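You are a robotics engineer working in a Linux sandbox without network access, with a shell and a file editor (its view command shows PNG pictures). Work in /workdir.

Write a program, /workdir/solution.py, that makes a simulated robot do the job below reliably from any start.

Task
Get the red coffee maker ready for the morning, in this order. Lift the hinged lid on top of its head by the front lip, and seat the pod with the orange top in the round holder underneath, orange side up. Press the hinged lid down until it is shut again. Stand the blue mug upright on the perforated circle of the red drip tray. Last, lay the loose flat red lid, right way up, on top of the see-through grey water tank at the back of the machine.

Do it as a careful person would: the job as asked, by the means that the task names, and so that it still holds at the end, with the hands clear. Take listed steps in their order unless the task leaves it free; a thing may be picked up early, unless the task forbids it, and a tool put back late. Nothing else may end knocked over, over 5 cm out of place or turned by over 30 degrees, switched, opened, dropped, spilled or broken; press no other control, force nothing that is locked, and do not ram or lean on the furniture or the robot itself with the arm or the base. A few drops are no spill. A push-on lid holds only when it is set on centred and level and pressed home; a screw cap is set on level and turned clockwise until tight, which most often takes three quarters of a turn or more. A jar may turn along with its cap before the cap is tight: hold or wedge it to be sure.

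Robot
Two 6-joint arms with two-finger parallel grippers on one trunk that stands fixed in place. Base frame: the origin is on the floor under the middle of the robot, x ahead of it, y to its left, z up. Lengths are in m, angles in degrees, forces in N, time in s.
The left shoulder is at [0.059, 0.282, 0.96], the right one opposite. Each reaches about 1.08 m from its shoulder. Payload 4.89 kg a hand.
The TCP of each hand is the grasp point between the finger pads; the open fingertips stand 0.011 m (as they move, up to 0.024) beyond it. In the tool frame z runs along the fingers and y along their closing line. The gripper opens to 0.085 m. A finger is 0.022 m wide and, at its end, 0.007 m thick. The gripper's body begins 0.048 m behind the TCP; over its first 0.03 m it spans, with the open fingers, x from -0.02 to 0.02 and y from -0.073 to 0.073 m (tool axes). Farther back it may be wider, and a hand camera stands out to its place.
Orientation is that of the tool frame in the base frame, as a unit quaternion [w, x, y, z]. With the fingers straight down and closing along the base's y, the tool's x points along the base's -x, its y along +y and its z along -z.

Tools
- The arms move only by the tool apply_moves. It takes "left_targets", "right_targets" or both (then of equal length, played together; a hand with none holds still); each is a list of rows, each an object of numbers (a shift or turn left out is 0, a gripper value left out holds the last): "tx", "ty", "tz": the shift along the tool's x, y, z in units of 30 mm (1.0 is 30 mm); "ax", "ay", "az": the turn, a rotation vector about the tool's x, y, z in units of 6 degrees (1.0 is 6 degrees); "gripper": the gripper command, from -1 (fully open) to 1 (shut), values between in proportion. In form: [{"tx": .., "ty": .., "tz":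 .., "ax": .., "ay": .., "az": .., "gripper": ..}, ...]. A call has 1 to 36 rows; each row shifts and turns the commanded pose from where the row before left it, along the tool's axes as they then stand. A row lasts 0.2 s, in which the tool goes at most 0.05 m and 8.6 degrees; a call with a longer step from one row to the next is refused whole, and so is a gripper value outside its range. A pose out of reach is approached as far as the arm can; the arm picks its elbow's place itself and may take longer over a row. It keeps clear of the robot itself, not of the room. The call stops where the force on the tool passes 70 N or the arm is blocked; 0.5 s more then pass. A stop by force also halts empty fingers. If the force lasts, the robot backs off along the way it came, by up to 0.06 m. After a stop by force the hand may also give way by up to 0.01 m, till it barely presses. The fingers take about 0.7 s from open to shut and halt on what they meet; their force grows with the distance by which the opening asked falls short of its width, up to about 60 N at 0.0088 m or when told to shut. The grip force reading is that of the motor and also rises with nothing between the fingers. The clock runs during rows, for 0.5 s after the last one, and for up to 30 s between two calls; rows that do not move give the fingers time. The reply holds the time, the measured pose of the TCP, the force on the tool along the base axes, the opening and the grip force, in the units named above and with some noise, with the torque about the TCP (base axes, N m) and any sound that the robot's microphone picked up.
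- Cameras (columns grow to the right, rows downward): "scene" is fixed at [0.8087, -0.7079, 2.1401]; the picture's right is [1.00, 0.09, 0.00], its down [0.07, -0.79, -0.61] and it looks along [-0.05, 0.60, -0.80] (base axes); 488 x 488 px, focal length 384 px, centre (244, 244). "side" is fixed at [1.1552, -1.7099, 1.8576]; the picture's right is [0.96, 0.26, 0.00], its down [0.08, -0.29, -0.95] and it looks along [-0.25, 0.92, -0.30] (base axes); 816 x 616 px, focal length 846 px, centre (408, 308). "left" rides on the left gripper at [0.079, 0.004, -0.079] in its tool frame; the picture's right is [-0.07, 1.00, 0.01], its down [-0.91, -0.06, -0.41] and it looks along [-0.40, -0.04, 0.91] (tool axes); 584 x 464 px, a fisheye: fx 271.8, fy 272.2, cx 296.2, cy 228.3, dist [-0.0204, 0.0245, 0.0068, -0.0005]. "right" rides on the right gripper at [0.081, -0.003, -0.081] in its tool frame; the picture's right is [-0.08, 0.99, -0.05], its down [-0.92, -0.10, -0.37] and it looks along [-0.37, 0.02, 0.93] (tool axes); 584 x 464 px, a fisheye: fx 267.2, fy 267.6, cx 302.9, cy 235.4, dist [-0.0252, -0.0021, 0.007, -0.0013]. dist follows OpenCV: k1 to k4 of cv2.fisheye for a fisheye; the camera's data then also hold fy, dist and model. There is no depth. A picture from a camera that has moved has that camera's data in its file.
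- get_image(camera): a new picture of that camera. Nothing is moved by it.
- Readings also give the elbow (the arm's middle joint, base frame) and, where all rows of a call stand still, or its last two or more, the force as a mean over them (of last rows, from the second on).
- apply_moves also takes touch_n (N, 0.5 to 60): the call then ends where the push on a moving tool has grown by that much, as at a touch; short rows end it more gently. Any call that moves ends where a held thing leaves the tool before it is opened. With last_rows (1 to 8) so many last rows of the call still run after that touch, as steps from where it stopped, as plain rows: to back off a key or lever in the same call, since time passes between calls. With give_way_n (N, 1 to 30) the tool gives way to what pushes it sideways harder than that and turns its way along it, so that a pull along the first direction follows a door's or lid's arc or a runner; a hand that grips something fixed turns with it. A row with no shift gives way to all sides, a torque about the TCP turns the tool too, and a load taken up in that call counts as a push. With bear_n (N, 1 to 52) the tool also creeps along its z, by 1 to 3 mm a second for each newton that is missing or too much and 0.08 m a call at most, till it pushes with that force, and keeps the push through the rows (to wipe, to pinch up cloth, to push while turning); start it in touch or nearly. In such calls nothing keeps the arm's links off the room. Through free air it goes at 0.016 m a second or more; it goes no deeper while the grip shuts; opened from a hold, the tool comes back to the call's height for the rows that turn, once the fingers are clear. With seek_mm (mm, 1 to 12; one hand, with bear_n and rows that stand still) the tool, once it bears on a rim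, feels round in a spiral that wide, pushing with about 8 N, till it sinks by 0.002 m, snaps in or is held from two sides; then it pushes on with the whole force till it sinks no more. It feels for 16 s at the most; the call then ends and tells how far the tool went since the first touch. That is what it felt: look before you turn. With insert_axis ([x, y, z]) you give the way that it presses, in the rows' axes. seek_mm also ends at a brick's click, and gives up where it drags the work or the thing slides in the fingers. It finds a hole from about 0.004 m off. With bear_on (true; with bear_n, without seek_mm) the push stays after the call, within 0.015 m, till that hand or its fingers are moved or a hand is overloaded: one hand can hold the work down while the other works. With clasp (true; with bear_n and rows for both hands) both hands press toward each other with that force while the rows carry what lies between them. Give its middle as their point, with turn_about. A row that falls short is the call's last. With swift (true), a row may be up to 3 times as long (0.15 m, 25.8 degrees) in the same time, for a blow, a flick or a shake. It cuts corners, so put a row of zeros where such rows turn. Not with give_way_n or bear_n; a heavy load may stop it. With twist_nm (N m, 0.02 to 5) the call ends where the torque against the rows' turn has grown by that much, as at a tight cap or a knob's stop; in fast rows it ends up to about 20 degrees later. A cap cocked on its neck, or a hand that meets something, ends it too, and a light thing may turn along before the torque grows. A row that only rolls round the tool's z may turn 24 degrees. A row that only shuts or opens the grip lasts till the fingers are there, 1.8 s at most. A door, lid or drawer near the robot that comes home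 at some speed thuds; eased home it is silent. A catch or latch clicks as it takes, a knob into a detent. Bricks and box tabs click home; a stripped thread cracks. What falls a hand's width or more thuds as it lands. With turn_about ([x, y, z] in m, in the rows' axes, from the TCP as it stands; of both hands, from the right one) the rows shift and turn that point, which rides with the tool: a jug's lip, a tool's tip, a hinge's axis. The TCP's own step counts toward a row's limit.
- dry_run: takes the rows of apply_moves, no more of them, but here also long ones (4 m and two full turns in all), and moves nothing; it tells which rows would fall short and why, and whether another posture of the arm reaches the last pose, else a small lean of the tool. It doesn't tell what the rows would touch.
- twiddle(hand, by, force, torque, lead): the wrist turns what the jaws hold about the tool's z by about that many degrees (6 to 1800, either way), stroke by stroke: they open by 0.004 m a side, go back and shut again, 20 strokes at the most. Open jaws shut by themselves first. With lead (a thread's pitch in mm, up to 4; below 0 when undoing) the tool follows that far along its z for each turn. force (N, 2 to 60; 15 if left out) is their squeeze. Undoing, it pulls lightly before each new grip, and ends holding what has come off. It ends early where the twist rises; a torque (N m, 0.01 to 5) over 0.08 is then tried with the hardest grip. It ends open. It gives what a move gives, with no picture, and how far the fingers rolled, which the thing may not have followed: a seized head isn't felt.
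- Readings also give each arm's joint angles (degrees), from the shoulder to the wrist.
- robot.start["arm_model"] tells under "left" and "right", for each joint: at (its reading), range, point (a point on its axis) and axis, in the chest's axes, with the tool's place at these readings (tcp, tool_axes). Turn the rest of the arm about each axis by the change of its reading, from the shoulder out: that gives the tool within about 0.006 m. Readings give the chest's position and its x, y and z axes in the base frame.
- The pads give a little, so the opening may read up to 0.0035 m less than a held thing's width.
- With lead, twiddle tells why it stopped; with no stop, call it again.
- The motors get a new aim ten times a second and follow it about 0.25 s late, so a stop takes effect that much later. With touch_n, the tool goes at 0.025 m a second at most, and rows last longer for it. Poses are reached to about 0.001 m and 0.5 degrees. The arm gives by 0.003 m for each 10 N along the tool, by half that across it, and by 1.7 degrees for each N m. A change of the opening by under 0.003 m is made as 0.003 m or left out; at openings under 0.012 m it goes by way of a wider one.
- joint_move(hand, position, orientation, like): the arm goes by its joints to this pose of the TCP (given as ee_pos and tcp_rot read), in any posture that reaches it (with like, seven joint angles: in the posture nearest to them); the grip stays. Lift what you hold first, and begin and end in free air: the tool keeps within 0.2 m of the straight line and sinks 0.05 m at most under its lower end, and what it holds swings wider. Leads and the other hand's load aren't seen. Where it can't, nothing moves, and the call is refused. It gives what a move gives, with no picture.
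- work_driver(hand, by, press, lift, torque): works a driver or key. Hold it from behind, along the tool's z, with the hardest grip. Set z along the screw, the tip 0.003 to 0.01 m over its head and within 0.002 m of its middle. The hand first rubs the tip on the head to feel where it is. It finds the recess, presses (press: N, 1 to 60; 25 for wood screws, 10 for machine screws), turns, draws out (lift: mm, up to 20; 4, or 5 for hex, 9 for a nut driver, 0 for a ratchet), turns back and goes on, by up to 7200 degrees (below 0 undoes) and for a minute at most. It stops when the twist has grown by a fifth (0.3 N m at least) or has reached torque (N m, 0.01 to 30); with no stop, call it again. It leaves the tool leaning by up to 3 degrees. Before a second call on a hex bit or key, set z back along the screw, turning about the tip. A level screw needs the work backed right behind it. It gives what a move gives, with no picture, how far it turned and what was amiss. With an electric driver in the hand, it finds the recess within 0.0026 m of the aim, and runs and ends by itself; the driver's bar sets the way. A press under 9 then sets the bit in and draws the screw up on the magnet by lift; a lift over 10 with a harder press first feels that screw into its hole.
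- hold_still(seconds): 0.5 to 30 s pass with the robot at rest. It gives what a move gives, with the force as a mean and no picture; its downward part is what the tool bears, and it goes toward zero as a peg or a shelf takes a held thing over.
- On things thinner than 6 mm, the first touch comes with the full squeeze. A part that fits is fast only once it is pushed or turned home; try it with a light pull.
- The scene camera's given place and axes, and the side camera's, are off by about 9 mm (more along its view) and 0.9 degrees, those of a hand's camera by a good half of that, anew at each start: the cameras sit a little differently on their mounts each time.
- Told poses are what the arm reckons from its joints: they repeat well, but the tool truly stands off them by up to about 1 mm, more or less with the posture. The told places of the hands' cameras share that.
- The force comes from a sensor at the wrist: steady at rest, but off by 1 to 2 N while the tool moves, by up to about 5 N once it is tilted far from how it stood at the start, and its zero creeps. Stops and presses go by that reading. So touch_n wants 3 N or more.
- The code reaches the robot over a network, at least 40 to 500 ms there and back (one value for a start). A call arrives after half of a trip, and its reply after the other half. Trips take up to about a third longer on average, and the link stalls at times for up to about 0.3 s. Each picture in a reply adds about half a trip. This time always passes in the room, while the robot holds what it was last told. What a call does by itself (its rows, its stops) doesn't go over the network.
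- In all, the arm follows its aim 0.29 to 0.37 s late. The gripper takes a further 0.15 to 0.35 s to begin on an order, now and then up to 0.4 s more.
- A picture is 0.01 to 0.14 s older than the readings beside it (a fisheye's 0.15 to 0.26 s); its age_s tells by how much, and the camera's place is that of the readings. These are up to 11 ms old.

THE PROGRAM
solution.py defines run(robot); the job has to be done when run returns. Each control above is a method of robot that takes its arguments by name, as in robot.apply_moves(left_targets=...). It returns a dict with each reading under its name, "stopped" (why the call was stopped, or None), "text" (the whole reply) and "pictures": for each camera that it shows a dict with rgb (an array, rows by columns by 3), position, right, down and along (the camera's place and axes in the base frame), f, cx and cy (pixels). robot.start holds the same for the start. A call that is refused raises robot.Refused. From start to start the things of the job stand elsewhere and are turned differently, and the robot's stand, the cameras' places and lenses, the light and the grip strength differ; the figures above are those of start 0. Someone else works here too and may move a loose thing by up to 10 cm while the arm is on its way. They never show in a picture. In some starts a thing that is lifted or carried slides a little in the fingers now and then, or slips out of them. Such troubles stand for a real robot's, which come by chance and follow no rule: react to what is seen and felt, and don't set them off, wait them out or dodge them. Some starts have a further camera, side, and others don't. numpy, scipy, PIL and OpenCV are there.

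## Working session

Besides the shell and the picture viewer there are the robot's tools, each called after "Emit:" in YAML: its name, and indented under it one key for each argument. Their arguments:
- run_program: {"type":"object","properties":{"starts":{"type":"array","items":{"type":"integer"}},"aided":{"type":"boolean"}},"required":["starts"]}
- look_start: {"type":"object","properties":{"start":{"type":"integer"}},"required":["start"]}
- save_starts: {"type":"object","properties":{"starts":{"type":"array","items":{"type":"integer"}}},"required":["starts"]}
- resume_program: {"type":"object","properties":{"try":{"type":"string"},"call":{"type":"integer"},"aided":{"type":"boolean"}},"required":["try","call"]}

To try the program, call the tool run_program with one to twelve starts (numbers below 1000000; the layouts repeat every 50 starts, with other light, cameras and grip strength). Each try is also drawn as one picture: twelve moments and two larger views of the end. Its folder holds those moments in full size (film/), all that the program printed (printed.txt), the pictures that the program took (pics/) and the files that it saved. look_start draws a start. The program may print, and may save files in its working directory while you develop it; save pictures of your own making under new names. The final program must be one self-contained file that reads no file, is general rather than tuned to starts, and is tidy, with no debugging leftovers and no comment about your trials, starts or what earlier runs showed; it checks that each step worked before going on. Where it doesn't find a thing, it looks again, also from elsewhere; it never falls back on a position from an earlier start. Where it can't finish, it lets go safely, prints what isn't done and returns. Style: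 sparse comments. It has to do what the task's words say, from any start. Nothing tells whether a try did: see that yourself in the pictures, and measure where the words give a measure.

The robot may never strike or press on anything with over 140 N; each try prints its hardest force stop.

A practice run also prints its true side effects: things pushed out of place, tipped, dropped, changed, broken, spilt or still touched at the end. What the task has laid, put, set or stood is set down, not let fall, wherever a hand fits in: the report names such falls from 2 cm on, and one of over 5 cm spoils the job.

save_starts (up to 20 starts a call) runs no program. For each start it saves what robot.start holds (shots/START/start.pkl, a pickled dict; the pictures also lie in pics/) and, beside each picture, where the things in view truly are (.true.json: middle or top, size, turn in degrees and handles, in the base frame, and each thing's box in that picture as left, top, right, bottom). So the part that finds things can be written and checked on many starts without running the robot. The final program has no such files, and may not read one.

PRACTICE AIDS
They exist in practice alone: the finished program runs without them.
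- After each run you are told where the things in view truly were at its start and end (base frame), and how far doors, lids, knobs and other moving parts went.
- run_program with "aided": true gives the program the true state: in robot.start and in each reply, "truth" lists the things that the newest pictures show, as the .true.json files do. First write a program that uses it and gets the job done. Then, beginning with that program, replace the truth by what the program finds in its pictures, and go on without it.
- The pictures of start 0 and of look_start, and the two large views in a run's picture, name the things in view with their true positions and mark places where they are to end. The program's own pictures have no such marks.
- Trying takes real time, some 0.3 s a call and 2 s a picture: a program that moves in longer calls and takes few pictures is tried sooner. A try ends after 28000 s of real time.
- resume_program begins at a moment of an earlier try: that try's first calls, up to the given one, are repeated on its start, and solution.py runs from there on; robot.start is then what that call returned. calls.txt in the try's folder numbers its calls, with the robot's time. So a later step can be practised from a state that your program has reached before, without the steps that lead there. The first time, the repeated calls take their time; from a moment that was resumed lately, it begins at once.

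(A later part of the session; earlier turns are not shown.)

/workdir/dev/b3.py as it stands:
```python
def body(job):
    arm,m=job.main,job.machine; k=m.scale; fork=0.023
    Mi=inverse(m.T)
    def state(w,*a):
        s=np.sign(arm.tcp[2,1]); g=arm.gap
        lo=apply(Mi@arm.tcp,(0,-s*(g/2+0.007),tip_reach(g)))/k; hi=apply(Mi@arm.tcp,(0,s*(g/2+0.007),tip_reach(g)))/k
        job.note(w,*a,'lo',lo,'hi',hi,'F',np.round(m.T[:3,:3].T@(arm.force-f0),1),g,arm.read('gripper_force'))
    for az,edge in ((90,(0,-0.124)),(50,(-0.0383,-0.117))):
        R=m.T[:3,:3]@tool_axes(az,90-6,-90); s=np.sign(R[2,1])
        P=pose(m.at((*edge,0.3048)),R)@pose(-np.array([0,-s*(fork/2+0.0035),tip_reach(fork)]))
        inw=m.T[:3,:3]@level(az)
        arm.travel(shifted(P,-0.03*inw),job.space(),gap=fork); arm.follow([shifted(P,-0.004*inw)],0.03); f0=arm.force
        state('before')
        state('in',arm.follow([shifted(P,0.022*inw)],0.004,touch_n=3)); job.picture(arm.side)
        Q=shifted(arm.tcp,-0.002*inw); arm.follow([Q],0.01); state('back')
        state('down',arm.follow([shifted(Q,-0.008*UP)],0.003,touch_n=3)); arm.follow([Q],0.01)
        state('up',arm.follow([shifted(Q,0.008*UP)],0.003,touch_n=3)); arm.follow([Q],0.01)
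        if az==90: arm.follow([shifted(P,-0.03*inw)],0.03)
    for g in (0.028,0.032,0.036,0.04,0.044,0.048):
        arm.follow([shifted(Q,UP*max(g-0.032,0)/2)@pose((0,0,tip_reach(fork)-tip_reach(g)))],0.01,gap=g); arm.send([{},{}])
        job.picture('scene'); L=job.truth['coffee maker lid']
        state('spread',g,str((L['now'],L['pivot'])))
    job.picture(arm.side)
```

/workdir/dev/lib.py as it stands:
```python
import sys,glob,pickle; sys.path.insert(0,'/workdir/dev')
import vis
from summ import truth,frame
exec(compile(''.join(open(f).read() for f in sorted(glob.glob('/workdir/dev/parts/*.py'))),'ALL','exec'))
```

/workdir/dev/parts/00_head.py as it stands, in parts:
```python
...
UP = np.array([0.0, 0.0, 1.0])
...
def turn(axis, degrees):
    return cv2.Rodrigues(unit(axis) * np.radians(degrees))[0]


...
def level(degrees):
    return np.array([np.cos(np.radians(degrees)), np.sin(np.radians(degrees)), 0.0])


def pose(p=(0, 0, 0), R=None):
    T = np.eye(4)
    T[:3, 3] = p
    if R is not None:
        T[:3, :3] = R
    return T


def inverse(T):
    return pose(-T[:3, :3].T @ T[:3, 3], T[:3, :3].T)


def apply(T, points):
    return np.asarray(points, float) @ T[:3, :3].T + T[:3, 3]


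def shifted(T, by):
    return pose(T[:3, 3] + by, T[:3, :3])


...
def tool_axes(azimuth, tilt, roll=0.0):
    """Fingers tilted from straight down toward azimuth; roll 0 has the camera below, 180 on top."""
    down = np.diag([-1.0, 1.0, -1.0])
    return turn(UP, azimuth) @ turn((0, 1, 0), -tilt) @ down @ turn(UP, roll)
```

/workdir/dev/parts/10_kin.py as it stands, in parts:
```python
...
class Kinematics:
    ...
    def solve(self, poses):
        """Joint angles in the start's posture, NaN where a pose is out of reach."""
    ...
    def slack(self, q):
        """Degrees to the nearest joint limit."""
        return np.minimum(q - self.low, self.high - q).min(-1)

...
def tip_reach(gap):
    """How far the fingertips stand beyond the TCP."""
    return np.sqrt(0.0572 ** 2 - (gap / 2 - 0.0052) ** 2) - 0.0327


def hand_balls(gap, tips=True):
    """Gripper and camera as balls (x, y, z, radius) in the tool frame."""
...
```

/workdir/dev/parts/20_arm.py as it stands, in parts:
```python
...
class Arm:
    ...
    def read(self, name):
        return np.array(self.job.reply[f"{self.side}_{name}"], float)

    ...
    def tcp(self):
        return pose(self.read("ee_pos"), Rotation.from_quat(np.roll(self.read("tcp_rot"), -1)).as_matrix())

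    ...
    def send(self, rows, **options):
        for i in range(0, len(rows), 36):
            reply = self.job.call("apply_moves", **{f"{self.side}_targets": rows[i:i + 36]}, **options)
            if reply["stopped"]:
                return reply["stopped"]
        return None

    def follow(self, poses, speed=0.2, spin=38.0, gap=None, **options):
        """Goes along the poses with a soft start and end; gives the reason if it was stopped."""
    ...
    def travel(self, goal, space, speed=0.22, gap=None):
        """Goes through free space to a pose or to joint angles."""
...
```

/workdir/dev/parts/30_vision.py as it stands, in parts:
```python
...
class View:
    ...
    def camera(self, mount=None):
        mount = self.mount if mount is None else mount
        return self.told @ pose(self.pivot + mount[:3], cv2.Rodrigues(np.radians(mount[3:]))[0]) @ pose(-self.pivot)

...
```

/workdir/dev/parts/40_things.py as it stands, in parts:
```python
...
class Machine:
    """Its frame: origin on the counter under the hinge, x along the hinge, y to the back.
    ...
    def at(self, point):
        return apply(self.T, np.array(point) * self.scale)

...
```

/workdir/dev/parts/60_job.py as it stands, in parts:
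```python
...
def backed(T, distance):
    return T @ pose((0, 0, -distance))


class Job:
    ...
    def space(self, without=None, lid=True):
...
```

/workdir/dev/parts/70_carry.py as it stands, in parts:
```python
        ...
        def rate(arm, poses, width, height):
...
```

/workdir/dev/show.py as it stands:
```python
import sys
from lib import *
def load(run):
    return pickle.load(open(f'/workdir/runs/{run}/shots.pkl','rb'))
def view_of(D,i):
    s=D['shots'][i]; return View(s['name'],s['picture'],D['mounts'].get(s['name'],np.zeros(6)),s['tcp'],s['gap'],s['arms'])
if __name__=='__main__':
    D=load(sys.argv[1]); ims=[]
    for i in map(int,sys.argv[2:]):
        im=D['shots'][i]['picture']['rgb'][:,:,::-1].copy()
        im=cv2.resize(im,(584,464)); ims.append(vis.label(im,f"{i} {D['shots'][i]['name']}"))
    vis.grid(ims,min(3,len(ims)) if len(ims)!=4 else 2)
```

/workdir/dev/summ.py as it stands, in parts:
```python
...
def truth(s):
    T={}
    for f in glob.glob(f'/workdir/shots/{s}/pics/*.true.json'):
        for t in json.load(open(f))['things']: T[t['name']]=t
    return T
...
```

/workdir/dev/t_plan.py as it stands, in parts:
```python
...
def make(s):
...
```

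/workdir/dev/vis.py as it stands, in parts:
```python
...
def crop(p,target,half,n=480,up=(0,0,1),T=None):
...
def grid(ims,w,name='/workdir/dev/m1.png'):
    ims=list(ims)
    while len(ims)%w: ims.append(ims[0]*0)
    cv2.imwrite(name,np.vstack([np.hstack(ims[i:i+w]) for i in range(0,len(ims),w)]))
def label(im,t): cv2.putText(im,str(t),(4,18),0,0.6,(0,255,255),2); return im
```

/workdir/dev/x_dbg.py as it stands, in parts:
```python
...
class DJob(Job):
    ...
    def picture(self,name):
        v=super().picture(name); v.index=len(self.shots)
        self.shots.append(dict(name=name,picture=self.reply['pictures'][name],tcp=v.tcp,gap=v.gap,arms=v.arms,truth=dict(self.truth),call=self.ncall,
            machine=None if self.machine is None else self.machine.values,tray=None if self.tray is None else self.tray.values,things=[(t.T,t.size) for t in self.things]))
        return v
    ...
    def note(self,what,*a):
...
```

Emit:
resume_program:
  try: "010_start3"
  call: 14
  aided: true

```text
start 3: the program ran to its end; ended at 37 s after 1 calls; force stops 0; side effects: none; picture: runs/015_start3/film.png
truly, at the start (base frame, m): coffee maker lid middle [0.865, 0.152, 1.221], turned to -0.0 degrees (shut 0.0, open 80.0); mild coffee pod middle [0.772, -0.064, 0.944], turned -103.0 degrees; pod holder top [0.857, 0.138, 1.162], turned -31.0 degrees; mug middle [0.606, -0.477, 0.97], turned 37.0 degrees; drip tray top [0.843, 0.116, 0.957], turned -28.0 degrees; water tank lid middle [0.864, -0.128, 0.933], turned 71.0 degrees; coffee maker water tank middle [0.96, 0.27, 1.075], turned 149.0 degrees
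truly, at the end (base frame, m): coffee maker lid middle [0.865, 0.152, 1.221], turned to -0.0 degrees (shut 0.0, open 80.0); mild coffee pod middle [0.772, -0.064, 0.944], turned -103.0 degrees; pod holder top [0.857, 0.138, 1.162], turned -31.0 degrees; mug middle [0.606, -0.477, 0.97], turned 37.0 degrees; drip tray top [0.843, 0.116, 0.957], turned -28.0 degrees; water tank lid middle [0.864, -0.128, 0.933], turned 71.0 degrees; coffee maker water tank middle [0.96, 0.27, 1.075], turned 149.0 degrees; eight ounce brew button middle [0.939, 0.135, 1.074], slid to -0.0 (shut 0.0, open 0.002); pod coffee maker middle [0.915, 0.195, 1.06], turned -31.0 degrees; coffee maker drip tray middle [0.859, 0.105, 0.94], turned -28.0 degrees; six ounce brew button middle [0.939, 0.135, 1.043], slid to -0.0 (shut 0.0, open 0.002); coffee maker power button middle [0.939, 0.135, 1.008], slid to -0.0 (shut 0.0, open 0.002); tap lever middle [1.039, 0.005, 0.979], turned to 0.0 degrees (shut 0.0, open 55.0)
truly, parts that move: coffee maker lid turns from 0 (shut) to 80 (open) degrees: -0 at the start, -0 to -0 on the way, -0 at the end; eight ounce brew button slides from 0 (shut) to 2 (open) mm: -0 at the start, -0 to -0 on the way, -0 at the end; six ounce brew button slides from 0 (shut) to 2 (open) mm: -0 at the start, -0 to -0 on the way, -0 at the end; coffee maker power button slides from 0 (shut) to 2 (open) mm: -0 at the start, -0 to -0 on the way, -0 at the end; tap lever turns from 0 (shut) to 55 (open) degrees: 0 at the start, 0 to 0 on the way, 0 at the end
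Traceback (most recent call last):
  File "solution.py", line 1700, in run
    try: body(job)
         ~~~~^^^^^
  File "solution.py", line 1676, in body
    arm.travel(shifted(P,-0.03*inw),job.space(),gap=fork); arm.follow([shifted(P,-0.004*inw)],0.03); f0=arm.force
    ~~~~~~~~~~^^^^^^^^^^^^^^^^^^^^^^^^^^^^^^^^^^^^^^^^^^^
  File "solution.py", line 368, in travel
    raise Trouble(f"a pose is out of the {self.side} arm's reach")
<run_path>.Trouble: a pose is out of the left arm's reach
```

```bash
cd /workdir; cat $(ls -d runs/* | tail -1)/log.txt | cut -c1-200
```

```text
(no output)
```

```bash
cd /workdir/dev; cat > t8.py <<'E'
from t_plan import *
for s in range(50):
    job=make(s); arm,m=job.main,job.machine; out=[]
    for roll in (-90,90):
        r=''
        for az in range(20,141,10):
            R=m.T[:3,:3]@tool_axes(az,84,roll); P=pose(m.at((-0.02,-0.124,0.32)),R)@pose((0,0,-0.018))
            c,q=arm.rate([backed(P,0.05),P],job.space(lid=False),hand_balls(0.03,False))
            r+='.' if c.min()<0 else str(min(9,int(arm.kin.slack(q).min()//4)))
        out.append(r)
    print(f'{s:2d}',*out,end='   ' if s%3<2 else '\n')
E
python3 t8.py
```

```text
 0 999630....... 999630.......    1 999731....... 99973........    2 999741....... 99974........
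 3 999741....... 999741.......    4 ...951....... ...951.......    5 999630....... 999630.......
 6 999630....... 999630.......    7 99852........ 9985.........    8 999630....... 999630.......
 9 999741....... 999741.......   10 99852........ 99852........   11 999741....... 99974........
12 379999730...1 379999730...1   13 999620....... 99962........   14 999731....... 999731.......
15 259999962...0 259999962...0   16 99852........ 9985.........   17 999730....... 99973........
18 99852........ 99852........   19 999741....... 999741.......   20 99952........ 99952........
21 99952........ 99952........   22 999630....... 999630.......   23 999630....... 999630.......
24 999741....... 999741.......   25 99852........ 99852........   26 999520....... 999520.......
27 999520....... 99952........   28 999630....... 999630.......   29 999630....... 999630.......
30 99852........ 99852........   31 99852........ 99852........   32 999630....... 999630.......
33 999620....... 999620.......   34 999630....... 999630.......   35 999741....... 999741.......
36 999731....... 99973........   37 999520....... 999520.......   38 999630....... 99963........
39 999630....... 999630.......   40 999630....... 99963........   41 99852........ 99852........
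42 99841........ 99841........   43 99852........ 99852........   44 999731....... 999731.......
45 99841........ 99841........   46 999630....... 99963........   47 99852........ 99852........
48 999620....... 99962........   49 999520....... 99952........   
```

```bash
cd /workdir/dev; sed -i 's/((90,(0,-0.124)),(50,(-0.0383,-0.117)))/((50,(-0.0383,-0.117)),)/' b3.py; python3 mkexp.py 010_start3 8 b3.py
```

```text
(no output)
```

Emit:
resume_program:
  try: "010_start3"
  call: 14
  aided: true

```text
start 3: the program ran to its end; ended at 87 s after 29 calls; force stops 0; side effects: brewer lid is still touched; picture: runs/016_start3/film.png
truly, at the start (base frame, m): coffee maker lid middle [0.865, 0.152, 1.221], turned to -0.0 degrees (shut 0.0, open 80.0); mild coffee pod middle [0.772, -0.064, 0.944], turned -103.0 degrees; pod holder top [0.857, 0.138, 1.162], turned -31.0 degrees; mug middle [0.606, -0.477, 0.97], turned 37.0 degrees; drip tray top [0.843, 0.116, 0.957], turned -28.0 degrees; water tank lid middle [0.864, -0.128, 0.933], turned 71.0 degrees; coffee maker water tank middle [0.96, 0.27, 1.075], turned 149.0 degrees
truly, at the end (base frame, m): coffee maker lid middle [0.865, 0.152, 1.221], turned to 0.0 degrees (shut 0.0, open 80.0); mild coffee pod middle [0.772, -0.064, 0.944], turned -103.0 degrees; pod holder top [0.857, 0.138, 1.162], turned -31.0 degrees; mug middle [0.606, -0.477, 0.97], turned 37.0 degrees; drip tray top [0.843, 0.116, 0.957], turned -28.0 degrees; water tank lid middle [0.864, -0.128, 0.933], turned 71.0 degrees; coffee maker water tank middle [0.96, 0.27, 1.075], turned 149.0 degrees; eight ounce brew button middle [0.939, 0.135, 1.074], slid to -0.0 (shut 0.0, open 0.002); pod coffee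 maker middle [0.915, 0.195, 1.06], turned -31.0 degrees; six ounce brew button middle [0.939, 0.135, 1.043], slid to -0.0 (shut 0.0, open 0.002); coffee maker power button middle [0.939, 0.135, 1.008], slid to -0.0 (shut 0.0, open 0.002); coffee maker drip tray middle [0.859, 0.105, 0.94], turned -28.0 degrees; tap lever middle [1.039, 0.005, 0.979], turned to 0.0 degrees (shut 0.0, open 55.0); tap spout middle [1.128, -0.056, 1.239], turned to 0.0 degrees (shut 0.0, open -60.0); coffee maker cord middle [1.035, 0.333, 0.937]
truly, parts that move: coffee maker lid turns from 0 (shut) to 80 (open) degrees: -0 at the start, -0 to -0 on the way, 0 at the end; eight ounce brew button slides from 0 (shut) to 2 (open) mm: -0 at the start, -0 to -0 on the way, -0 at the end; six ounce brew button slides from 0 (shut) to 2 (open) mm: -0 at the start, -0 to -0 on the way, -0 at the end; coffee maker power button slides from 0 (shut) to 2 (open) mm: -0 at the start, -0 to -0 on the way, -0 at the end; tap lever turns from 0 (shut) to 55 (open) degrees: 0 at the start, 0 to 0 on the way, 0 at the end; tap spout turns from 0 (shut) to -60 (open) degrees: 0 at the start, 0 to 0 on the way, 0 at the end
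```

```bash
cd /workdir; cat $(ls -d runs/* | tail -1)/log.txt | cut -c1-200
```

```text
[2 p-1 42s] before lo [-0.0412 -0.1199 0.3007] hi [-0.0386 -0.1168 0.3412] F [0. 0. 0.] 0.0238 0.0
[3 p-1 45s] in TOUCH lo [-0.0386 -0.1169 0.301 ] hi [-0.036 -0.1138 0.3415] F [ 0.3 -0.2 -0.7] 0.0238 0.2
[5 p0 48s] back lo [-0.0406 -0.1189 0.3009] hi [-0.038 -0.1158 0.3414] F [ 0.5 0.2 -0.4] 0.0238 0.0
[6 p0 51s] down TOUCH lo [-0.0399 -0.1179 0.2947] hi [-0.0373 -0.1149 0.3353] F [0.7 0.3 0.6] 0.0238 0.4
[8 p0 58s] up None lo [-0.0401 -0.1186 0.3087] hi [-0.0373 -0.1154 0.3492] F [ 0.4 -0.2 -2.8] 0.0238 0.0
[12 p1 64s] spread 0.028 (-0.0, [0.894, 0.199, 1.2]) lo [-0.0401 -0.1185 0.2982] hi [-0.0372 -0.1151 0.3429] F [ 0.4 0.3 -0.3] 0.0277 0.0
[15 p2 69s] spread 0.032 (0.0, [0.894, 0.199, 1.2]) lo [-0.0396 -0.1189 0.2962] hi [-0.0362 -0.115 0.3459] F [ 0.4 0.5 -2.5] 0.0324 0.2
[18 p3 73s] spread 0.036 (0.0, [0.894, 0.199, 1.2]) lo [-0.0414 -0.1198 0.2961] hi [-0.0377 -0.1156 0.3505] F [-0.8 0.5 -2.2] 0.0367 0.1
[21 p4 77s] spread 0.04 (0.0, [0.894, 0.199, 1.2]) lo [-0.0404 -0.1194 0.2965] hi [-0.0372 -0.115 0.3547] F [ 0.2 -0.5 -2.6] 0.0402 0.1
[24 p5 81s] spread 0.044 (0.0, [0.894, 0.198, 1.2]) lo [-0.0408 -0.119 0.2956] hi [-0.0366 -0.1146 0.3588] F [-0.9 -0.6 -2.2] 0.0449 0.0
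[27 p6 85s] spread 0.048 (0.0, [0.894, 0.198, 1.2]) lo [-0.0412 -0.1201 0.297 ] hi [-0.0372 -0.115 0.3647] F [-1. -1.4 -1.7] 0.0491 0.0
```

```bash
cd /workdir/dev; cat > b3.py <<'E'
def body(job):
    arm,m=job.main,job.machine; k=m.scale; fork=0.021
    Mi=inverse(m.T)
    def state(w,*a):
        s=np.sign(arm.tcp[2,1]); g=arm.gap
        lo=apply(Mi@arm.tcp,(0,-s*(g/2+0.007),tip_reach(g)))/k; hi=apply(Mi@arm.tcp,(0,s*(g/2+0.007),tip_reach(g)))/k
        job.note(w,*a,'lo',lo,'hi',hi,'F',np.round(m.T[:3,:3].T@(arm.force-f0),1),g,arm.read('gripper_force'))
    for az,edge in ((50,(-0.0383,-0.117)),(70,(-0.022,-0.124))):
        R=m.T[:3,:3]@tool_axes(az,90-6,-90); s=np.sign(R[2,1])
        P=pose(m.at((*edge,0.3048)),R)@pose(-np.array([0,-s*(fork/2+0.0035),tip_reach(fork)]))
        inw=m.T[:3,:3]@level(az)
        arm.travel(shifted(P,-0.03*inw),job.space(),gap=fork); arm.follow([shifted(P,-0.004*inw)],0.03); f0=arm.force
        for d in range(0,16,2):
            arm.follow([shifted(P,0.001*d*inw)],0.01); state('in',d)
            if np.linalg.norm(arm.force-f0)>6: break
        job.picture(arm.side); job.picture('side')
        arm.follow([shifted(P,-0.03*inw)],0.03)
E
python3 mkexp.py 010_start3 8 b3.py
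```

```text
(no output)
```

Emit:
resume_program:
  try: "010_start3"
  call: 14
  aided: true

```text
start 3: the program ran to its end; ended at 79 s after 22 calls; force stops 0; side effects: none; picture: runs/017_start3/film.png
truly, at the start (base frame, m): coffee maker lid middle [0.865, 0.152, 1.221], turned to -0.0 degrees (shut 0.0, open 80.0); mild coffee pod middle [0.772, -0.064, 0.944], turned -103.0 degrees; pod holder top [0.857, 0.138, 1.162], turned -31.0 degrees; mug middle [0.606, -0.477, 0.97], turned 37.0 degrees; drip tray top [0.843, 0.116, 0.957], turned -28.0 degrees; water tank lid middle [0.864, -0.128, 0.933], turned 71.0 degrees; coffee maker water tank middle [0.96, 0.27, 1.075], turned 149.0 degrees
truly, at the end (base frame, m): coffee maker lid middle [0.866, 0.151, 1.221], turned to -0.0 degrees (shut 0.0, open 80.0); mild coffee pod middle [0.772, -0.064, 0.944], turned -103.0 degrees; pod holder top [0.858, 0.137, 1.162], turned -31.0 degrees; mug middle [0.606, -0.477, 0.97], turned 37.0 degrees; drip tray top [0.843, 0.116, 0.957], turned -28.0 degrees; water tank lid middle [0.864, -0.128, 0.933], turned 71.0 degrees; coffee maker water tank middle [0.96, 0.269, 1.075], turned 149.0 degrees; eight ounce brew button middle [0.94, 0.134, 1.074], slid to -0.0 (shut 0.0, open 0.002); pod coffee maker middle [0.915, 0.194, 1.06], turned -31.0 degrees; six ounce brew button middle [0.94, 0.134, 1.043], slid to -0.0 (shut 0.0, open 0.002); coffee maker power button middle [0.94, 0.134, 1.008], slid to -0.0 (shut 0.0, open 0.002); coffee maker drip tray middle [0.859, 0.105, 0.94], turned -28.0 degrees; tap lever middle [1.039, 0.005, 0.979], turned to 0.0 degrees (shut 0.0, open 55.0); tap spout middle [1.128, -0.056, 1.239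], turned to 0.0 degrees (shut 0.0, open -60.0)
truly, parts that move: coffee maker lid turns from 0 (shut) to 80 (open) degrees: -0 at the start, -0 to -0 on the way, -0 at the end; eight ounce brew button slides from 0 (shut) to 2 (open) mm: -0 at the start, -0 to -0 on the way, -0 at the end; six ounce brew button slides from 0 (shut) to 2 (open) mm: -0 at the start, -0 to -0 on the way, -0 at the end; coffee maker power button slides from 0 (shut) to 2 (open) mm: -0 at the start, -0 to -0 on the way, -0 at the end; tap lever turns from 0 (shut) to 55 (open) degrees: 0 at the start, 0 to 0 on the way, 0 at the end; tap spout turns from 0 (shut) to -60 (open) degrees: 0 at the start, 0 to 0 on the way, 0 at the end
```

```bash
cd /workdir; cat $(ls -d runs/* | tail -1)/log.txt | cut -c1-200
```

```text
[3 p-1 44s] in 0.0 lo [-0.0383 -0.1173 0.3011] hi [-0.0357 -0.1143 0.3379] F [ 0.3 -0.3 -0.2] 0.0203 0.1
[4 p-1 46s] in 2.0 lo [-0.037 -0.1154 0.3012] hi [-0.0344 -0.1124 0.338 ] F [-0. -0.4 0.1] 0.0203 0.1
[5 p-1 48s] in 4.0 lo [-0.0358 -0.1141 0.3009] hi [-0.0335 -0.1113 0.3377] F [-0. -0.1 -0.9] 0.0203 0.1
[6 p-1 50s] in 6.0 lo [-0.0344 -0.1132 0.3023] hi [-0.0321 -0.1101 0.3391] F [-2.7 -2.5 -3. ] 0.0203 0.0
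[7 p-1 52s] in 8.0 lo [-0.0335 -0.111 0.3004] hi [-0.031 -0.1082 0.3372] F [-2.6 -2.7 -3.2] 0.0203 0.1
[8 p-1 54s] in 10.0 lo [-0.0316 -0.1108 0.3015] hi [-0.0291 -0.108 0.3383] F [-3.9 -7.1 -4.6] 0.0203 0.0
[14 p1 66s] in 0.0 lo [-0.0212 -0.1247 0.301 ] hi [-0.0199 -0.121 0.3377] F [-0.2 0.3 0.3] 0.0203 0.0
[15 p1 68s] in 2.0 lo [-0.0223 -0.1228 0.3013] hi [-0.0209 -0.1193 0.3381] F [-0.7 -2.1 -1.8] 0.0203 0.1
[16 p1 70s] in 4.0 lo [-0.021 -0.1211 0.3017] hi [-0.0196 -0.1176 0.3385] F [-1.8 -3.6 -2.3] 0.0203 0.2
[17 p1 72s] in 6.0 lo [-0.0194 -0.1188 0.3011] hi [-0.018 -0.1152 0.3379] F [-2.3 -4.4 -3.1] 0.0203 0.1
[18 p1 74s] in 8.0 lo [-0.0193 -0.1187 0.3013] hi [-0.018 -0.115 0.3381] F [-1.8 -7.9 -2.2] 0.0203 0.0
```

```bash
cd /workdir/dev; cat > v1.py <<'E'
from show import *
ims=[]
D=load('017_start3'); m=Machine(D['shots'][0]['machine'])
for i in (0,1,2,3):
    v=view_of(D,i); s=D['shots'][i]
    tgt=m.at((-0.04,-0.125,0.32))
    im,to=vis.crop(s['picture'],tgt,0.05 if i%2==0 else 0.09,T=v.camera()); ims.append(vis.label(im,f'{i}'))
vis.grid(ims,2)
E
python3 v1.py
```

```text
(no output)
```

View /workdir/dev/m1.png

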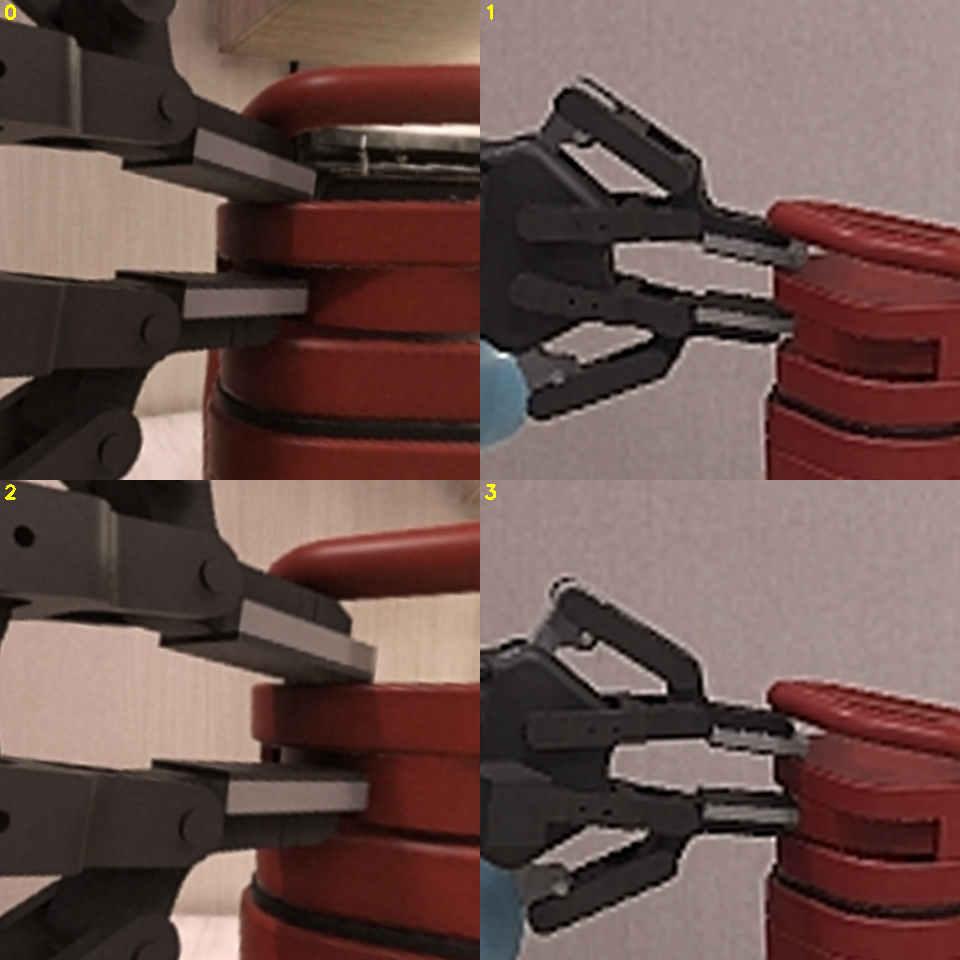

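```bash
cd /workdir/dev; cat > b3.py <<'E'
def body(job):
    arm,m=job.main,job.machine; k=m.scale; fork=0.018
    Mi=inverse(m.T)
    def state(w,*a):
        s=np.sign(arm.tcp[2,1]); g=arm.gap
        lo=apply(Mi@arm.tcp,(0,-s*(g/2+0.007),tip_reach(g)))/k; hi=apply(Mi@arm.tcp,(0,s*(g/2+0.007),tip_reach(g)))/k
        job.note(w,*a,'lo',lo,'hi',hi,'F',np.round(m.T[:3,:3].T@(arm.force-f0),1),g,arm.read('gripper_force'))
    for az,edge in ((50,(-0.0383,-0.117)),):
        R=m.T[:3,:3]@tool_axes(az,90-6,-90); s=np.sign(R[2,1])
        P=pose(m.at((*edge,0.3068)),R)@pose(-np.array([0,-s*(fork/2+0.0035),tip_reach(fork)]))
        inw=m.T[:3,:3]@level(az)
        arm.travel(shifted(P,-0.03*inw),job.space(),gap=fork); arm.follow([shifted(P,-0.004*inw)],0.03); f0=arm.force
        for d in range(2,16,2):
            Q=shifted(P,0.001*d*inw); arm.follow([Q],0.01); state('in',d)
            if np.linalg.norm(arm.force-f0)>3: break
    for g in (0.022,0.026,0.03,0.034,0.038,0.042):
        arm.follow([shifted(Q,UP*max(g-0.028,0)/2)@pose((0,0,tip_reach(fork)-tip_reach(g)))],0.01,gap=g); arm.send([{},{}])
        job.picture('scene'); L=job.truth['coffee maker lid']
        state('spread',g,str((L['now'],L['pivot'])))
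        if g in (0.03,0.042): job.picture(arm.side); job.picture('side')
E
python3 mkexp.py 010_start3 8 b3.py
cat > t8.py <<'E'
from t_plan import *
for s in range(50):
    job=make(s); arm,m=job.main.other,job.machine; best=(-1,)
    sp=job.space()
    for name,pt in (('R',(0.083,-0.005,0.2753)),('H',(0.0,-0.005,0.3264))):
        best=(-1,0,0,0)
        for az in range(0,360,15):
            for tilt in (20,35,50,60,70):
                for roll in (0,180,90,-90):
                    P=pose(m.at(pt)+UP*0.008,tool_axes(az,tilt,roll))@pose((0,0,-tip_reach(0)))
                    q=arm.kin.solve([shifted(P,UP*0.04),P])
                    if np.isnan(q).any(): continue
                    c,q=arm.rate([shifted(P,UP*0.04),P],sp,hand_balls(0,False))
                    if c.min()>best[0]: best=(c.min(),az,tilt,roll)
        print(f'{s:2d}',name,f'{best[0]*1000:.0f}' if best[0]>0 else '--',end=' ')
    print(end='|' if s%5<4 else '\n')
E
python3 t8.py
```

```text
 0 R --  0 H -- | 1 R --  1 H -- | 2 R --  2 H -- | 3 R --  3 H -- | 4 R --  4 H -- 
 5 R --  5 H -- | 6 R --  6 H -- | 7 R --  7 H 0 | 8 R --  8 H -- | 9 R --  9 H -- 
10 R -- 10 H -- |11 R -- 11 H -- |12 R -- 12 H -- |13 R -- 13 H -- |14 R -- 14 H -- 
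15 R -- 15 H -- |16 R -- 16 H -- |17 R -- 17 H -- |18 R -- 18 H -- |19 R -- 19 H -- 
20 R -- 20 H -- |21 R -- 21 H -- |22 R -- 22 H -- |23 R -- 23 H -- |24 R -- 24 H -- 
25 R -- 25 H -- |26 R -- 26 H -- |27 R -- 27 H -- |28 R -- 28 H -- |29 R -- 29 H -- 
30 R -- 30 H -- |31 R -- 31 H -- |32 R -- 32 H -- |33 R -- 33 H -- |34 R -- 34 H -- 
35 R -- 35 H -- |36 R -- 36 H -- |37 R -- 37 H -- |38 R -- 38 H -- |39 R -- 39 H -- 
40 R -- 40 H -- |41 R -- 41 H -- |42 R -- 42 H -- |43 R -- 43 H -- |44 R -- 44 H -- 
45 R -- 45 H -- |46 R -- 46 H -- |47 R -- 47 H -- |48 R -- 48 H -- |49 R -- 49 H -- 
```

Emit:
resume_program:
  try: "010_start3"
  call: 14
  aided: true

```text
start 3: the program ran to its end; ended at 83 s after 29 calls; force stops 0; side effects: brewer lid is still touched; picture: runs/018_start3/film.png
truly, at the start (base frame, m): coffee maker lid middle [0.865, 0.152, 1.221], turned to -0.0 degrees (shut 0.0, open 80.0); mild coffee pod middle [0.772, -0.064, 0.944], turned -103.0 degrees; pod holder top [0.857, 0.138, 1.162], turned -31.0 degrees; mug middle [0.606, -0.477, 0.97], turned 37.0 degrees; drip tray top [0.843, 0.116, 0.957], turned -28.0 degrees; water tank lid middle [0.864, -0.128, 0.933], turned 71.0 degrees; coffee maker water tank middle [0.96, 0.27, 1.075], turned 149.0 degrees
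truly, at the end (base frame, m): coffee maker lid middle [0.862, 0.144, 1.223], turned to 0.0 degrees (shut 0.0, open 80.0); mild coffee pod middle [0.772, -0.064, 0.944], turned -103.0 degrees; pod holder top [0.854, 0.129, 1.165], turned -30.0 degrees; mug middle [0.606, -0.477, 0.97], turned 37.0 degrees; drip tray top [0.843, 0.116, 0.957], turned -28.0 degrees; water tank lid middle [0.864, -0.128, 0.933], turned 71.0 degrees; coffee maker water tank middle [0.953, 0.263, 1.076], turned 150.0 degrees; eight ounce brew button middle [0.935, 0.127, 1.076], slid to -0.0 (shut 0.0, open 0.002); pod coffee maker middle [0.909, 0.186, 1.062], turned -30.0 degrees; six ounce brew button middle [0.935, 0.127, 1.045], slid to -0.0 (shut 0.0, open 0.002); coffee maker power button middle [0.934, 0.126, 1.01], slid to -0.0 (shut 0.0, open 0.002); coffee maker drip tray middle [0.859, 0.105, 0.94], turned -28.0 degrees; tap lever middle [1.039, 0.005, 0.979], turned to 0.0 degrees (shut 0.0, open 55.0); tap spout middle [1.128, -0.056, 1.239], turned to 0.0 degrees (shut 0.0, open -60.0); coffee maker plug middle [0.99, 0.33, 0.936], turned -39.0 degrees; coffee maker cord middle [1.032, 0.326, 0.937]
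truly, parts that move: coffee maker lid turns from 0 (shut) to 80 (open) degrees: -0 at the start, -0 to 0.1 on the way, 0 at the end; eight ounce brew button slides from 0 (shut) to 2 (open) mm: -0 at the start, -0 to -0 on the way, -0 at the end; six ounce brew button slides from 0 (shut) to 2 (open) mm: -0 at the start, -0 to -0 on the way, -0 at the end; coffee maker power button slides from 0 (shut) to 2 (open) mm: -0 at the start, -0 to -0 on the way, -0 at the end; tap lever turns from 0 (shut) to 55 (open) degrees: 0 at the start, 0 to 0 on the way, 0 at the end; tap spout turns from 0 (shut) to -60 (open) degrees: 0 at the start, 0 to 0 on the way, 0 at the end
```

```bash
cd /workdir; cat $(ls -d runs/* | tail -1)/log.txt | cut -c1-200
```

```text
[3 p-1 44s] in 2.0 lo [-0.0372 -0.116 0.303 ] hi [-0.0348 -0.1131 0.3377] F [ 0.1 -0.4 -0.1] 0.0183 0.1
[4 p-1 47s] in 4.0 lo [-0.0357 -0.1137 0.3023] hi [-0.0333 -0.1108 0.3369] F [ 0.4 0.1 -0.1] 0.0183 0.1
[5 p-1 48s] in 6.0 lo [-0.0348 -0.1126 0.3023] hi [-0.0326 -0.1099 0.3369] F [-0.5 -0.8 -1.1] 0.0183 0.1
[6 p-1 50s] in 8.0 lo [-0.0332 -0.1115 0.3033] hi [-0.031 -0.1085 0.3379] F [-2.5 -1.9 -2.6] 0.0183 0.0
[9 p0 55s] spread 0.022 (0.0, [0.894, 0.198, 1.2]) lo [-0.0331 -0.1115 0.3012] hi [-0.0305 -0.1086 0.34 ] F [-2.5 -2.6 -2.8] 0.0222 0.0
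[12 p1 59s] spread 0.026 (0.0, [0.894, 0.198, 1.2]) lo [-0.0335 -0.1124 0.2975] hi [-0.0303 -0.1088 0.3409] F [-2.2 -4. -4.1] 0.0265 0.1
[15 p2 64s] spread 0.03 (0.0, [0.895, 0.199, 1.2]) lo [-0.0328 -0.1107 0.2959] hi [-0.0296 -0.1069 0.3435] F [-1.6 -4.3 -7.4] 0.0304 0.0
[20 p5 70s] spread 0.034 (0.0, [0.897, 0.201, 1.202]) lo [-0.0316 -0.1075 0.2968] hi [-0.028 -0.1033 0.3477] F [ 1.4 2.3 -16.5] 0.0335 0.0
[23 p6 76s] spread 0.038 (0.1, [0.895, 0.201, 1.202]) lo [-0.0337 -0.1089 0.2944] hi [-0.0297 -0.1044 0.3492] F [ 2.5 5.8 -21. ] 0.0371 0.2
[26 p7 81s] spread 0.042 (0.0, [0.889, 0.191, 1.201]) lo [-0.036 -0.1175 0.3048] hi [-0.0328 -0.1128 0.3646] F [-1.3 -4.2 -1.9] 0.0417 2.1
```

```bash
cd /workdir/dev; cat > v1.py <<'E'
from show import *
ims=[]
D=load('018_start3'); m=Machine(D['shots'][0]['machine'])
for i in (3,4,8,9):
    v=view_of(D,i); s=D['shots'][i]
    tgt=m.at((-0.04,-0.125,0.32))
    im,to=vis.crop(s['picture'],tgt,0.05 if s['name']=='left' else 0.07,T=v.camera()); ims.append(vis.label(im,f'{i}'))
vis.grid(ims,2)
E
python3 v1.py; cut -c1-120 ../runs/010_start1/log.txt | head -12; for s in 0 2 5; do grep -a -m3 -E "swept|recheck" ../runs/008_start$s/log.txt ../runs/008_start$s/printed.txt 2>/dev/null| cut -c1-200; done
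```

```text
[14 p7 31s] survey fit 0.60/722 angle 0.4 /-0.0 err [0.8 0.  0.4] yaw -0.2 z0 2.4 circle [ 0.3  0.6 -0.7]
[14 p7 31s] sweep [ 70. -90. 36. 80. 0.0647 0.0563]
[16 p7 40s] in [ 0.3 0.9 -0.7] [0.0006 0.1844]
[17 p7 42s] pinched 0.0128 [ 0.3 1.6 -0.4]
[18 p7 44s] pulled 0.0128 [ 0.1 5. -6.2] [0. 0.003 0.0101]
[20 p7 52s] swept None [ 1.1 -0.3 -0.5]
[24 p9 59s] recheck fit 0.55/250 angle 41.5 /40.6 err [ 0.4 -0.   0.4] yaw -0.2
[24 p9 59s] sweep [ 70. -90. 10. 10. 0.0572 0.062 ]
[26 p9 68s] in [ 0.4 1.5 -1.6] [0.001 0.1106]
[31 p11 78s] recheck fit 0.63/263 angle 78.0 /76.3 err [ 0.5 -0.4  0.4] yaw -0.2
[34 p13 82s] located fit 1.00/37 pod err [-1.3  1.9  2. ] yaw 0.0 lean 0.0/0
[34 p13 82s] plan pod 1.7943 left False 15.0 0.0482
../runs/008_start0/log.txt:[19 p6 50s] swept TOUCH [-0.5 -9.4 -0.7]
../runs/008_start0/log.txt:[23 p8 55s] recheck fit 0.59/214 angle -0.9 /-0.0 err [-2.2 -0.3  1.7] yaw 0.0
../runs/008_start0/log.txt:[26 p8 67s] swept None [-0.1 -5.5 1.1]
../runs/008_start2/log.txt:[19 p6 52s] swept TOUCH [-1.9 -6.7 -3.1]
../runs/008_start2/log.txt:[23 p8 58s] recheck fit 0.66/231 angle 0.6 /-0.0 err [ 0.5  0.2 -0.5] yaw -0.0
../runs/008_start2/log.txt:[26 p8 71s] swept None [-0.1 0.2 -0.3]
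../runs/008_start5/log.txt:[19 p6 56s] swept TOUCH [-2.3 0.9 -5. ]
../runs/008_start5/log.txt:[23 p8 62s] recheck fit 0.58/183 angle 1.5 /-0.0 err [ 0.8  0.  -1.6] yaw 0.3
../runs/008_start5/log.txt:[26 p8 75s] swept None [ 0.4 1.8 -1. ]
```

View /workdir/dev/m1.png

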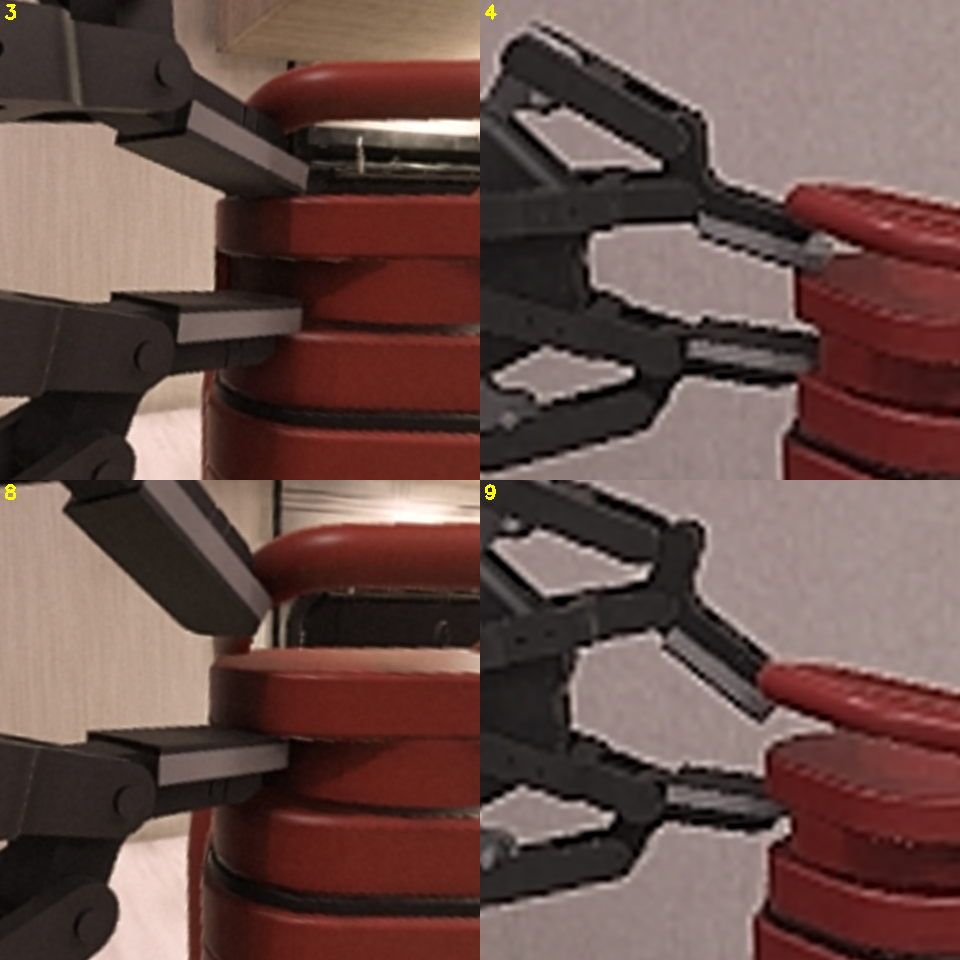

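```bash
cd /workdir/dev; cat > b3.py <<'E'
def body(job):
    arm,m=job.main,job.machine; k=m.scale; fork=0.08
    Mi=inverse(m.T)
    az,edge=50,(-0.0383,-0.117)
    R=m.T[:3,:3]@tool_axes(az,90,-90); s=np.sign(R[2,1])
    blade=pose((0,-s*(fork/2+0.0035),tip_reach(fork)))
    def state(w,*a):
        job.note(w,*a,'at',(Mi@arm.tcp@blade)[:3,3]/k,'F',np.round(m.T[:3,:3].T@(arm.force-f0),1),'M',np.round(arm.tcp[:3,:3].T@(arm.read('moment')-m0),2),arm.gap)
    P=pose(m.at((*edge,0.307)),R)@inverse(blade)
    inw=m.T[:3,:3]@level(az)
    arm.travel(shifted(P,-0.03*inw),job.space(),gap=fork); arm.follow([shifted(P,-0.004*inw)],0.03); f0=arm.force; m0=arm.read('moment')
    for d in range(3,14,2):
        Q=shifted(P,0.001*d*inw); arm.follow([Q],0.01); state('in',d)
        if np.linalg.norm(arm.force-f0)>3: break
    Q=shifted(Q,-0.001*inw)
    for a in (10,20,30,40,50,60):
        arm.follow([Q@blade@pose(R=turn(UP,-a))@inverse(blade)],0.02)
        job.picture('scene'); L=job.truth['coffee maker lid']
        state('twist',a,str((L['now'],L['pivot'])))
        if a in (30,60): job.picture(arm.side); job.picture('side')
E
python3 mkexp.py 010_start3 8 b3.py
```

```text
(no output)
```

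Emit:
resume_program:
  try: "010_start3"
  call: 14
  aided: true

```text
start 3: the program ran to its end; ended at 74 s after 25 calls; force stops 0; side effects: brewer is still touched; brewer lid is still touched; picture: runs/019_start3/film.png
truly, at the start (base frame, m): coffee maker lid middle [0.865, 0.152, 1.221], turned to -0.0 degrees (shut 0.0, open 80.0); mild coffee pod middle [0.772, -0.064, 0.944], turned -103.0 degrees; pod holder top [0.857, 0.138, 1.162], turned -31.0 degrees; mug middle [0.606, -0.477, 0.97], turned 37.0 degrees; drip tray top [0.843, 0.116, 0.957], turned -28.0 degrees; water tank lid middle [0.864, -0.128, 0.933], turned 71.0 degrees; coffee maker water tank middle [0.96, 0.27, 1.075], turned 149.0 degrees
truly, at the end (base frame, m): coffee maker lid middle [0.865, 0.153, 1.224], turned to 4.0 degrees (shut 0.0, open 80.0); mild coffee pod middle [0.772, -0.064, 0.944], turned -103.0 degrees; mug middle [0.606, -0.477, 0.97], turned 37.0 degrees; drip tray top [0.843, 0.116, 0.957], turned -28.0 degrees; water tank lid middle [0.864, -0.128, 0.933], turned 71.0 degrees; coffee maker water tank middle [0.959, 0.269, 1.075], turned 148.0 degrees; eight ounce brew button middle [0.937, 0.134, 1.074], slid to -0.0 (shut 0.0, open 0.002); pod coffee maker middle [0.913, 0.195, 1.06], turned -32.0 degrees; six ounce brew button middle [0.937, 0.134, 1.043], slid to -0.0 (shut 0.0, open 0.002); coffee maker power button middle [0.937, 0.134, 1.008], slid to -0.0 (shut 0.0, open 0.002); coffee maker drip tray middle [0.859, 0.105, 0.94], turned -28.0 degrees; tap lever middle [1.039, 0.005, 0.979], turned to 0.0 degrees (shut 0.0, open 55.0); tap spout middle [1.128, -0.056, 1.239], turned to 0.0 degrees (shut 0.0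, open -60.0); coffee maker cord middle [1.035, 0.332, 0.937]; paper towel roll middle [1.15, 0.384, 1.076], turned 5.0 degrees
truly, parts that move: coffee maker lid turns from 0 (shut) to 80 (open) degrees: -0 at the start, -0 to 4 on the way, 4 at the end; eight ounce brew button slides from 0 (shut) to 2 (open) mm: -0 at the start, -0 to -0 on the way, -0 at the end; six ounce brew button slides from 0 (shut) to 2 (open) mm: -0 at the start, -0 to -0 on the way, -0 at the end; coffee maker power button slides from 0 (shut) to 2 (open) mm: -0 at the start, -0 to -0 on the way, -0 at the end; tap lever turns from 0 (shut) to 55 (open) degrees: 0 at the start, 0 to 0 on the way, 0 at the end; tap spout turns from 0 (shut) to -60 (open) degrees: 0 at the start, 0 to 0 on the way, 0 at the end
```

```bash
cd /workdir; cat $(ls -d runs/* | tail -1)/log.txt | cut -c1-200; cd dev; sed -i 's/018_start3/019_start3/' v1.py; python3 v1.py
```

```text
[3 p-1 45s] in 3.0 at [-0.0356 -0.1148 0.3064] F [ 0.3 -0.1 -0.3] M [ 0.04 -0.05 -0.01] 0.0803
[4 p-1 47s] in 5.0 at [-0.0351 -0.113 0.3066] F [ 0.4 0.3 -0.2] M [ 0.03 -0.04 -0.01] 0.0803
[5 p-1 49s] in 7.0 at [-0.0333 -0.1115 0.3066] F [ 0.3 0.2 -0.5] M [ 0.08 -0.01 -0.03] 0.0803
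[6 p-1 51s] in 9.0 at [-0.0315 -0.1094 0.3078] F [ 0.5 0.2 -0.3] M [ 0.05 -0.03 -0.02] 0.0803
[7 p-1 53s] in 11.0 at [-0.0315 -0.1072 0.3067] F [ 0.5 0.2 -0.3] M [ 0.05 -0.06 -0.01] 0.0803
[8 p-1 55s] in 13.0 at [-0.0291 -0.107 0.3068] F [ 0.3 -0.1 -0.2] M [ 0.03 -0.05 -0.01] 0.0803
[10 p0 57s] twist 10.0 (-0.0, [0.894, 0.199, 1.2]) at [-0.0301 -0.1072 0.3074] F [ 0.4 0.3 -0.5] M [ 0.09 -0.01 0. ] 0.0803
[12 p1 59s] twist 20.0 (0.0, [0.894, 0.199, 1.2]) at [-0.0294 -0.1074 0.306 ] F [ 2.4 -1.5 -3.6] M [ 0. -0.09 0.01] 0.0807
[14 p2 62s] twist 30.0 (0.3, [0.893, 0.199, 1.2]) at [-0.0306 -0.1078 0.3059] F [ 2.7 -4.5 -5.5] M [0.03 0.06 0.87] 0.0807
[18 p5 66s] twist 40.0 (3.0, [0.893, 0.199, 1.2]) at [-0.03 -0.1067 0.3089] F [-0.6 -1.7 -3.2] M [-0.07 -0.06 0.11] 0.0807
[20 p6 69s] twist 50.0 (3.2, [0.893, 0.199, 1.2]) at [-0.03 -0.1067 0.3081] F [-0.4 1.5 2.3] M [ 0.01 -0.02 0.02] 0.08
[22 p7 72s] twist 60.0 (4.0, [0.893, 0.199, 1.2]) at [-0.0301 -0.1063 0.3076] F [0.4 1.1 3.8] M [ 0.11 0.01 -0.07] 0.08
```

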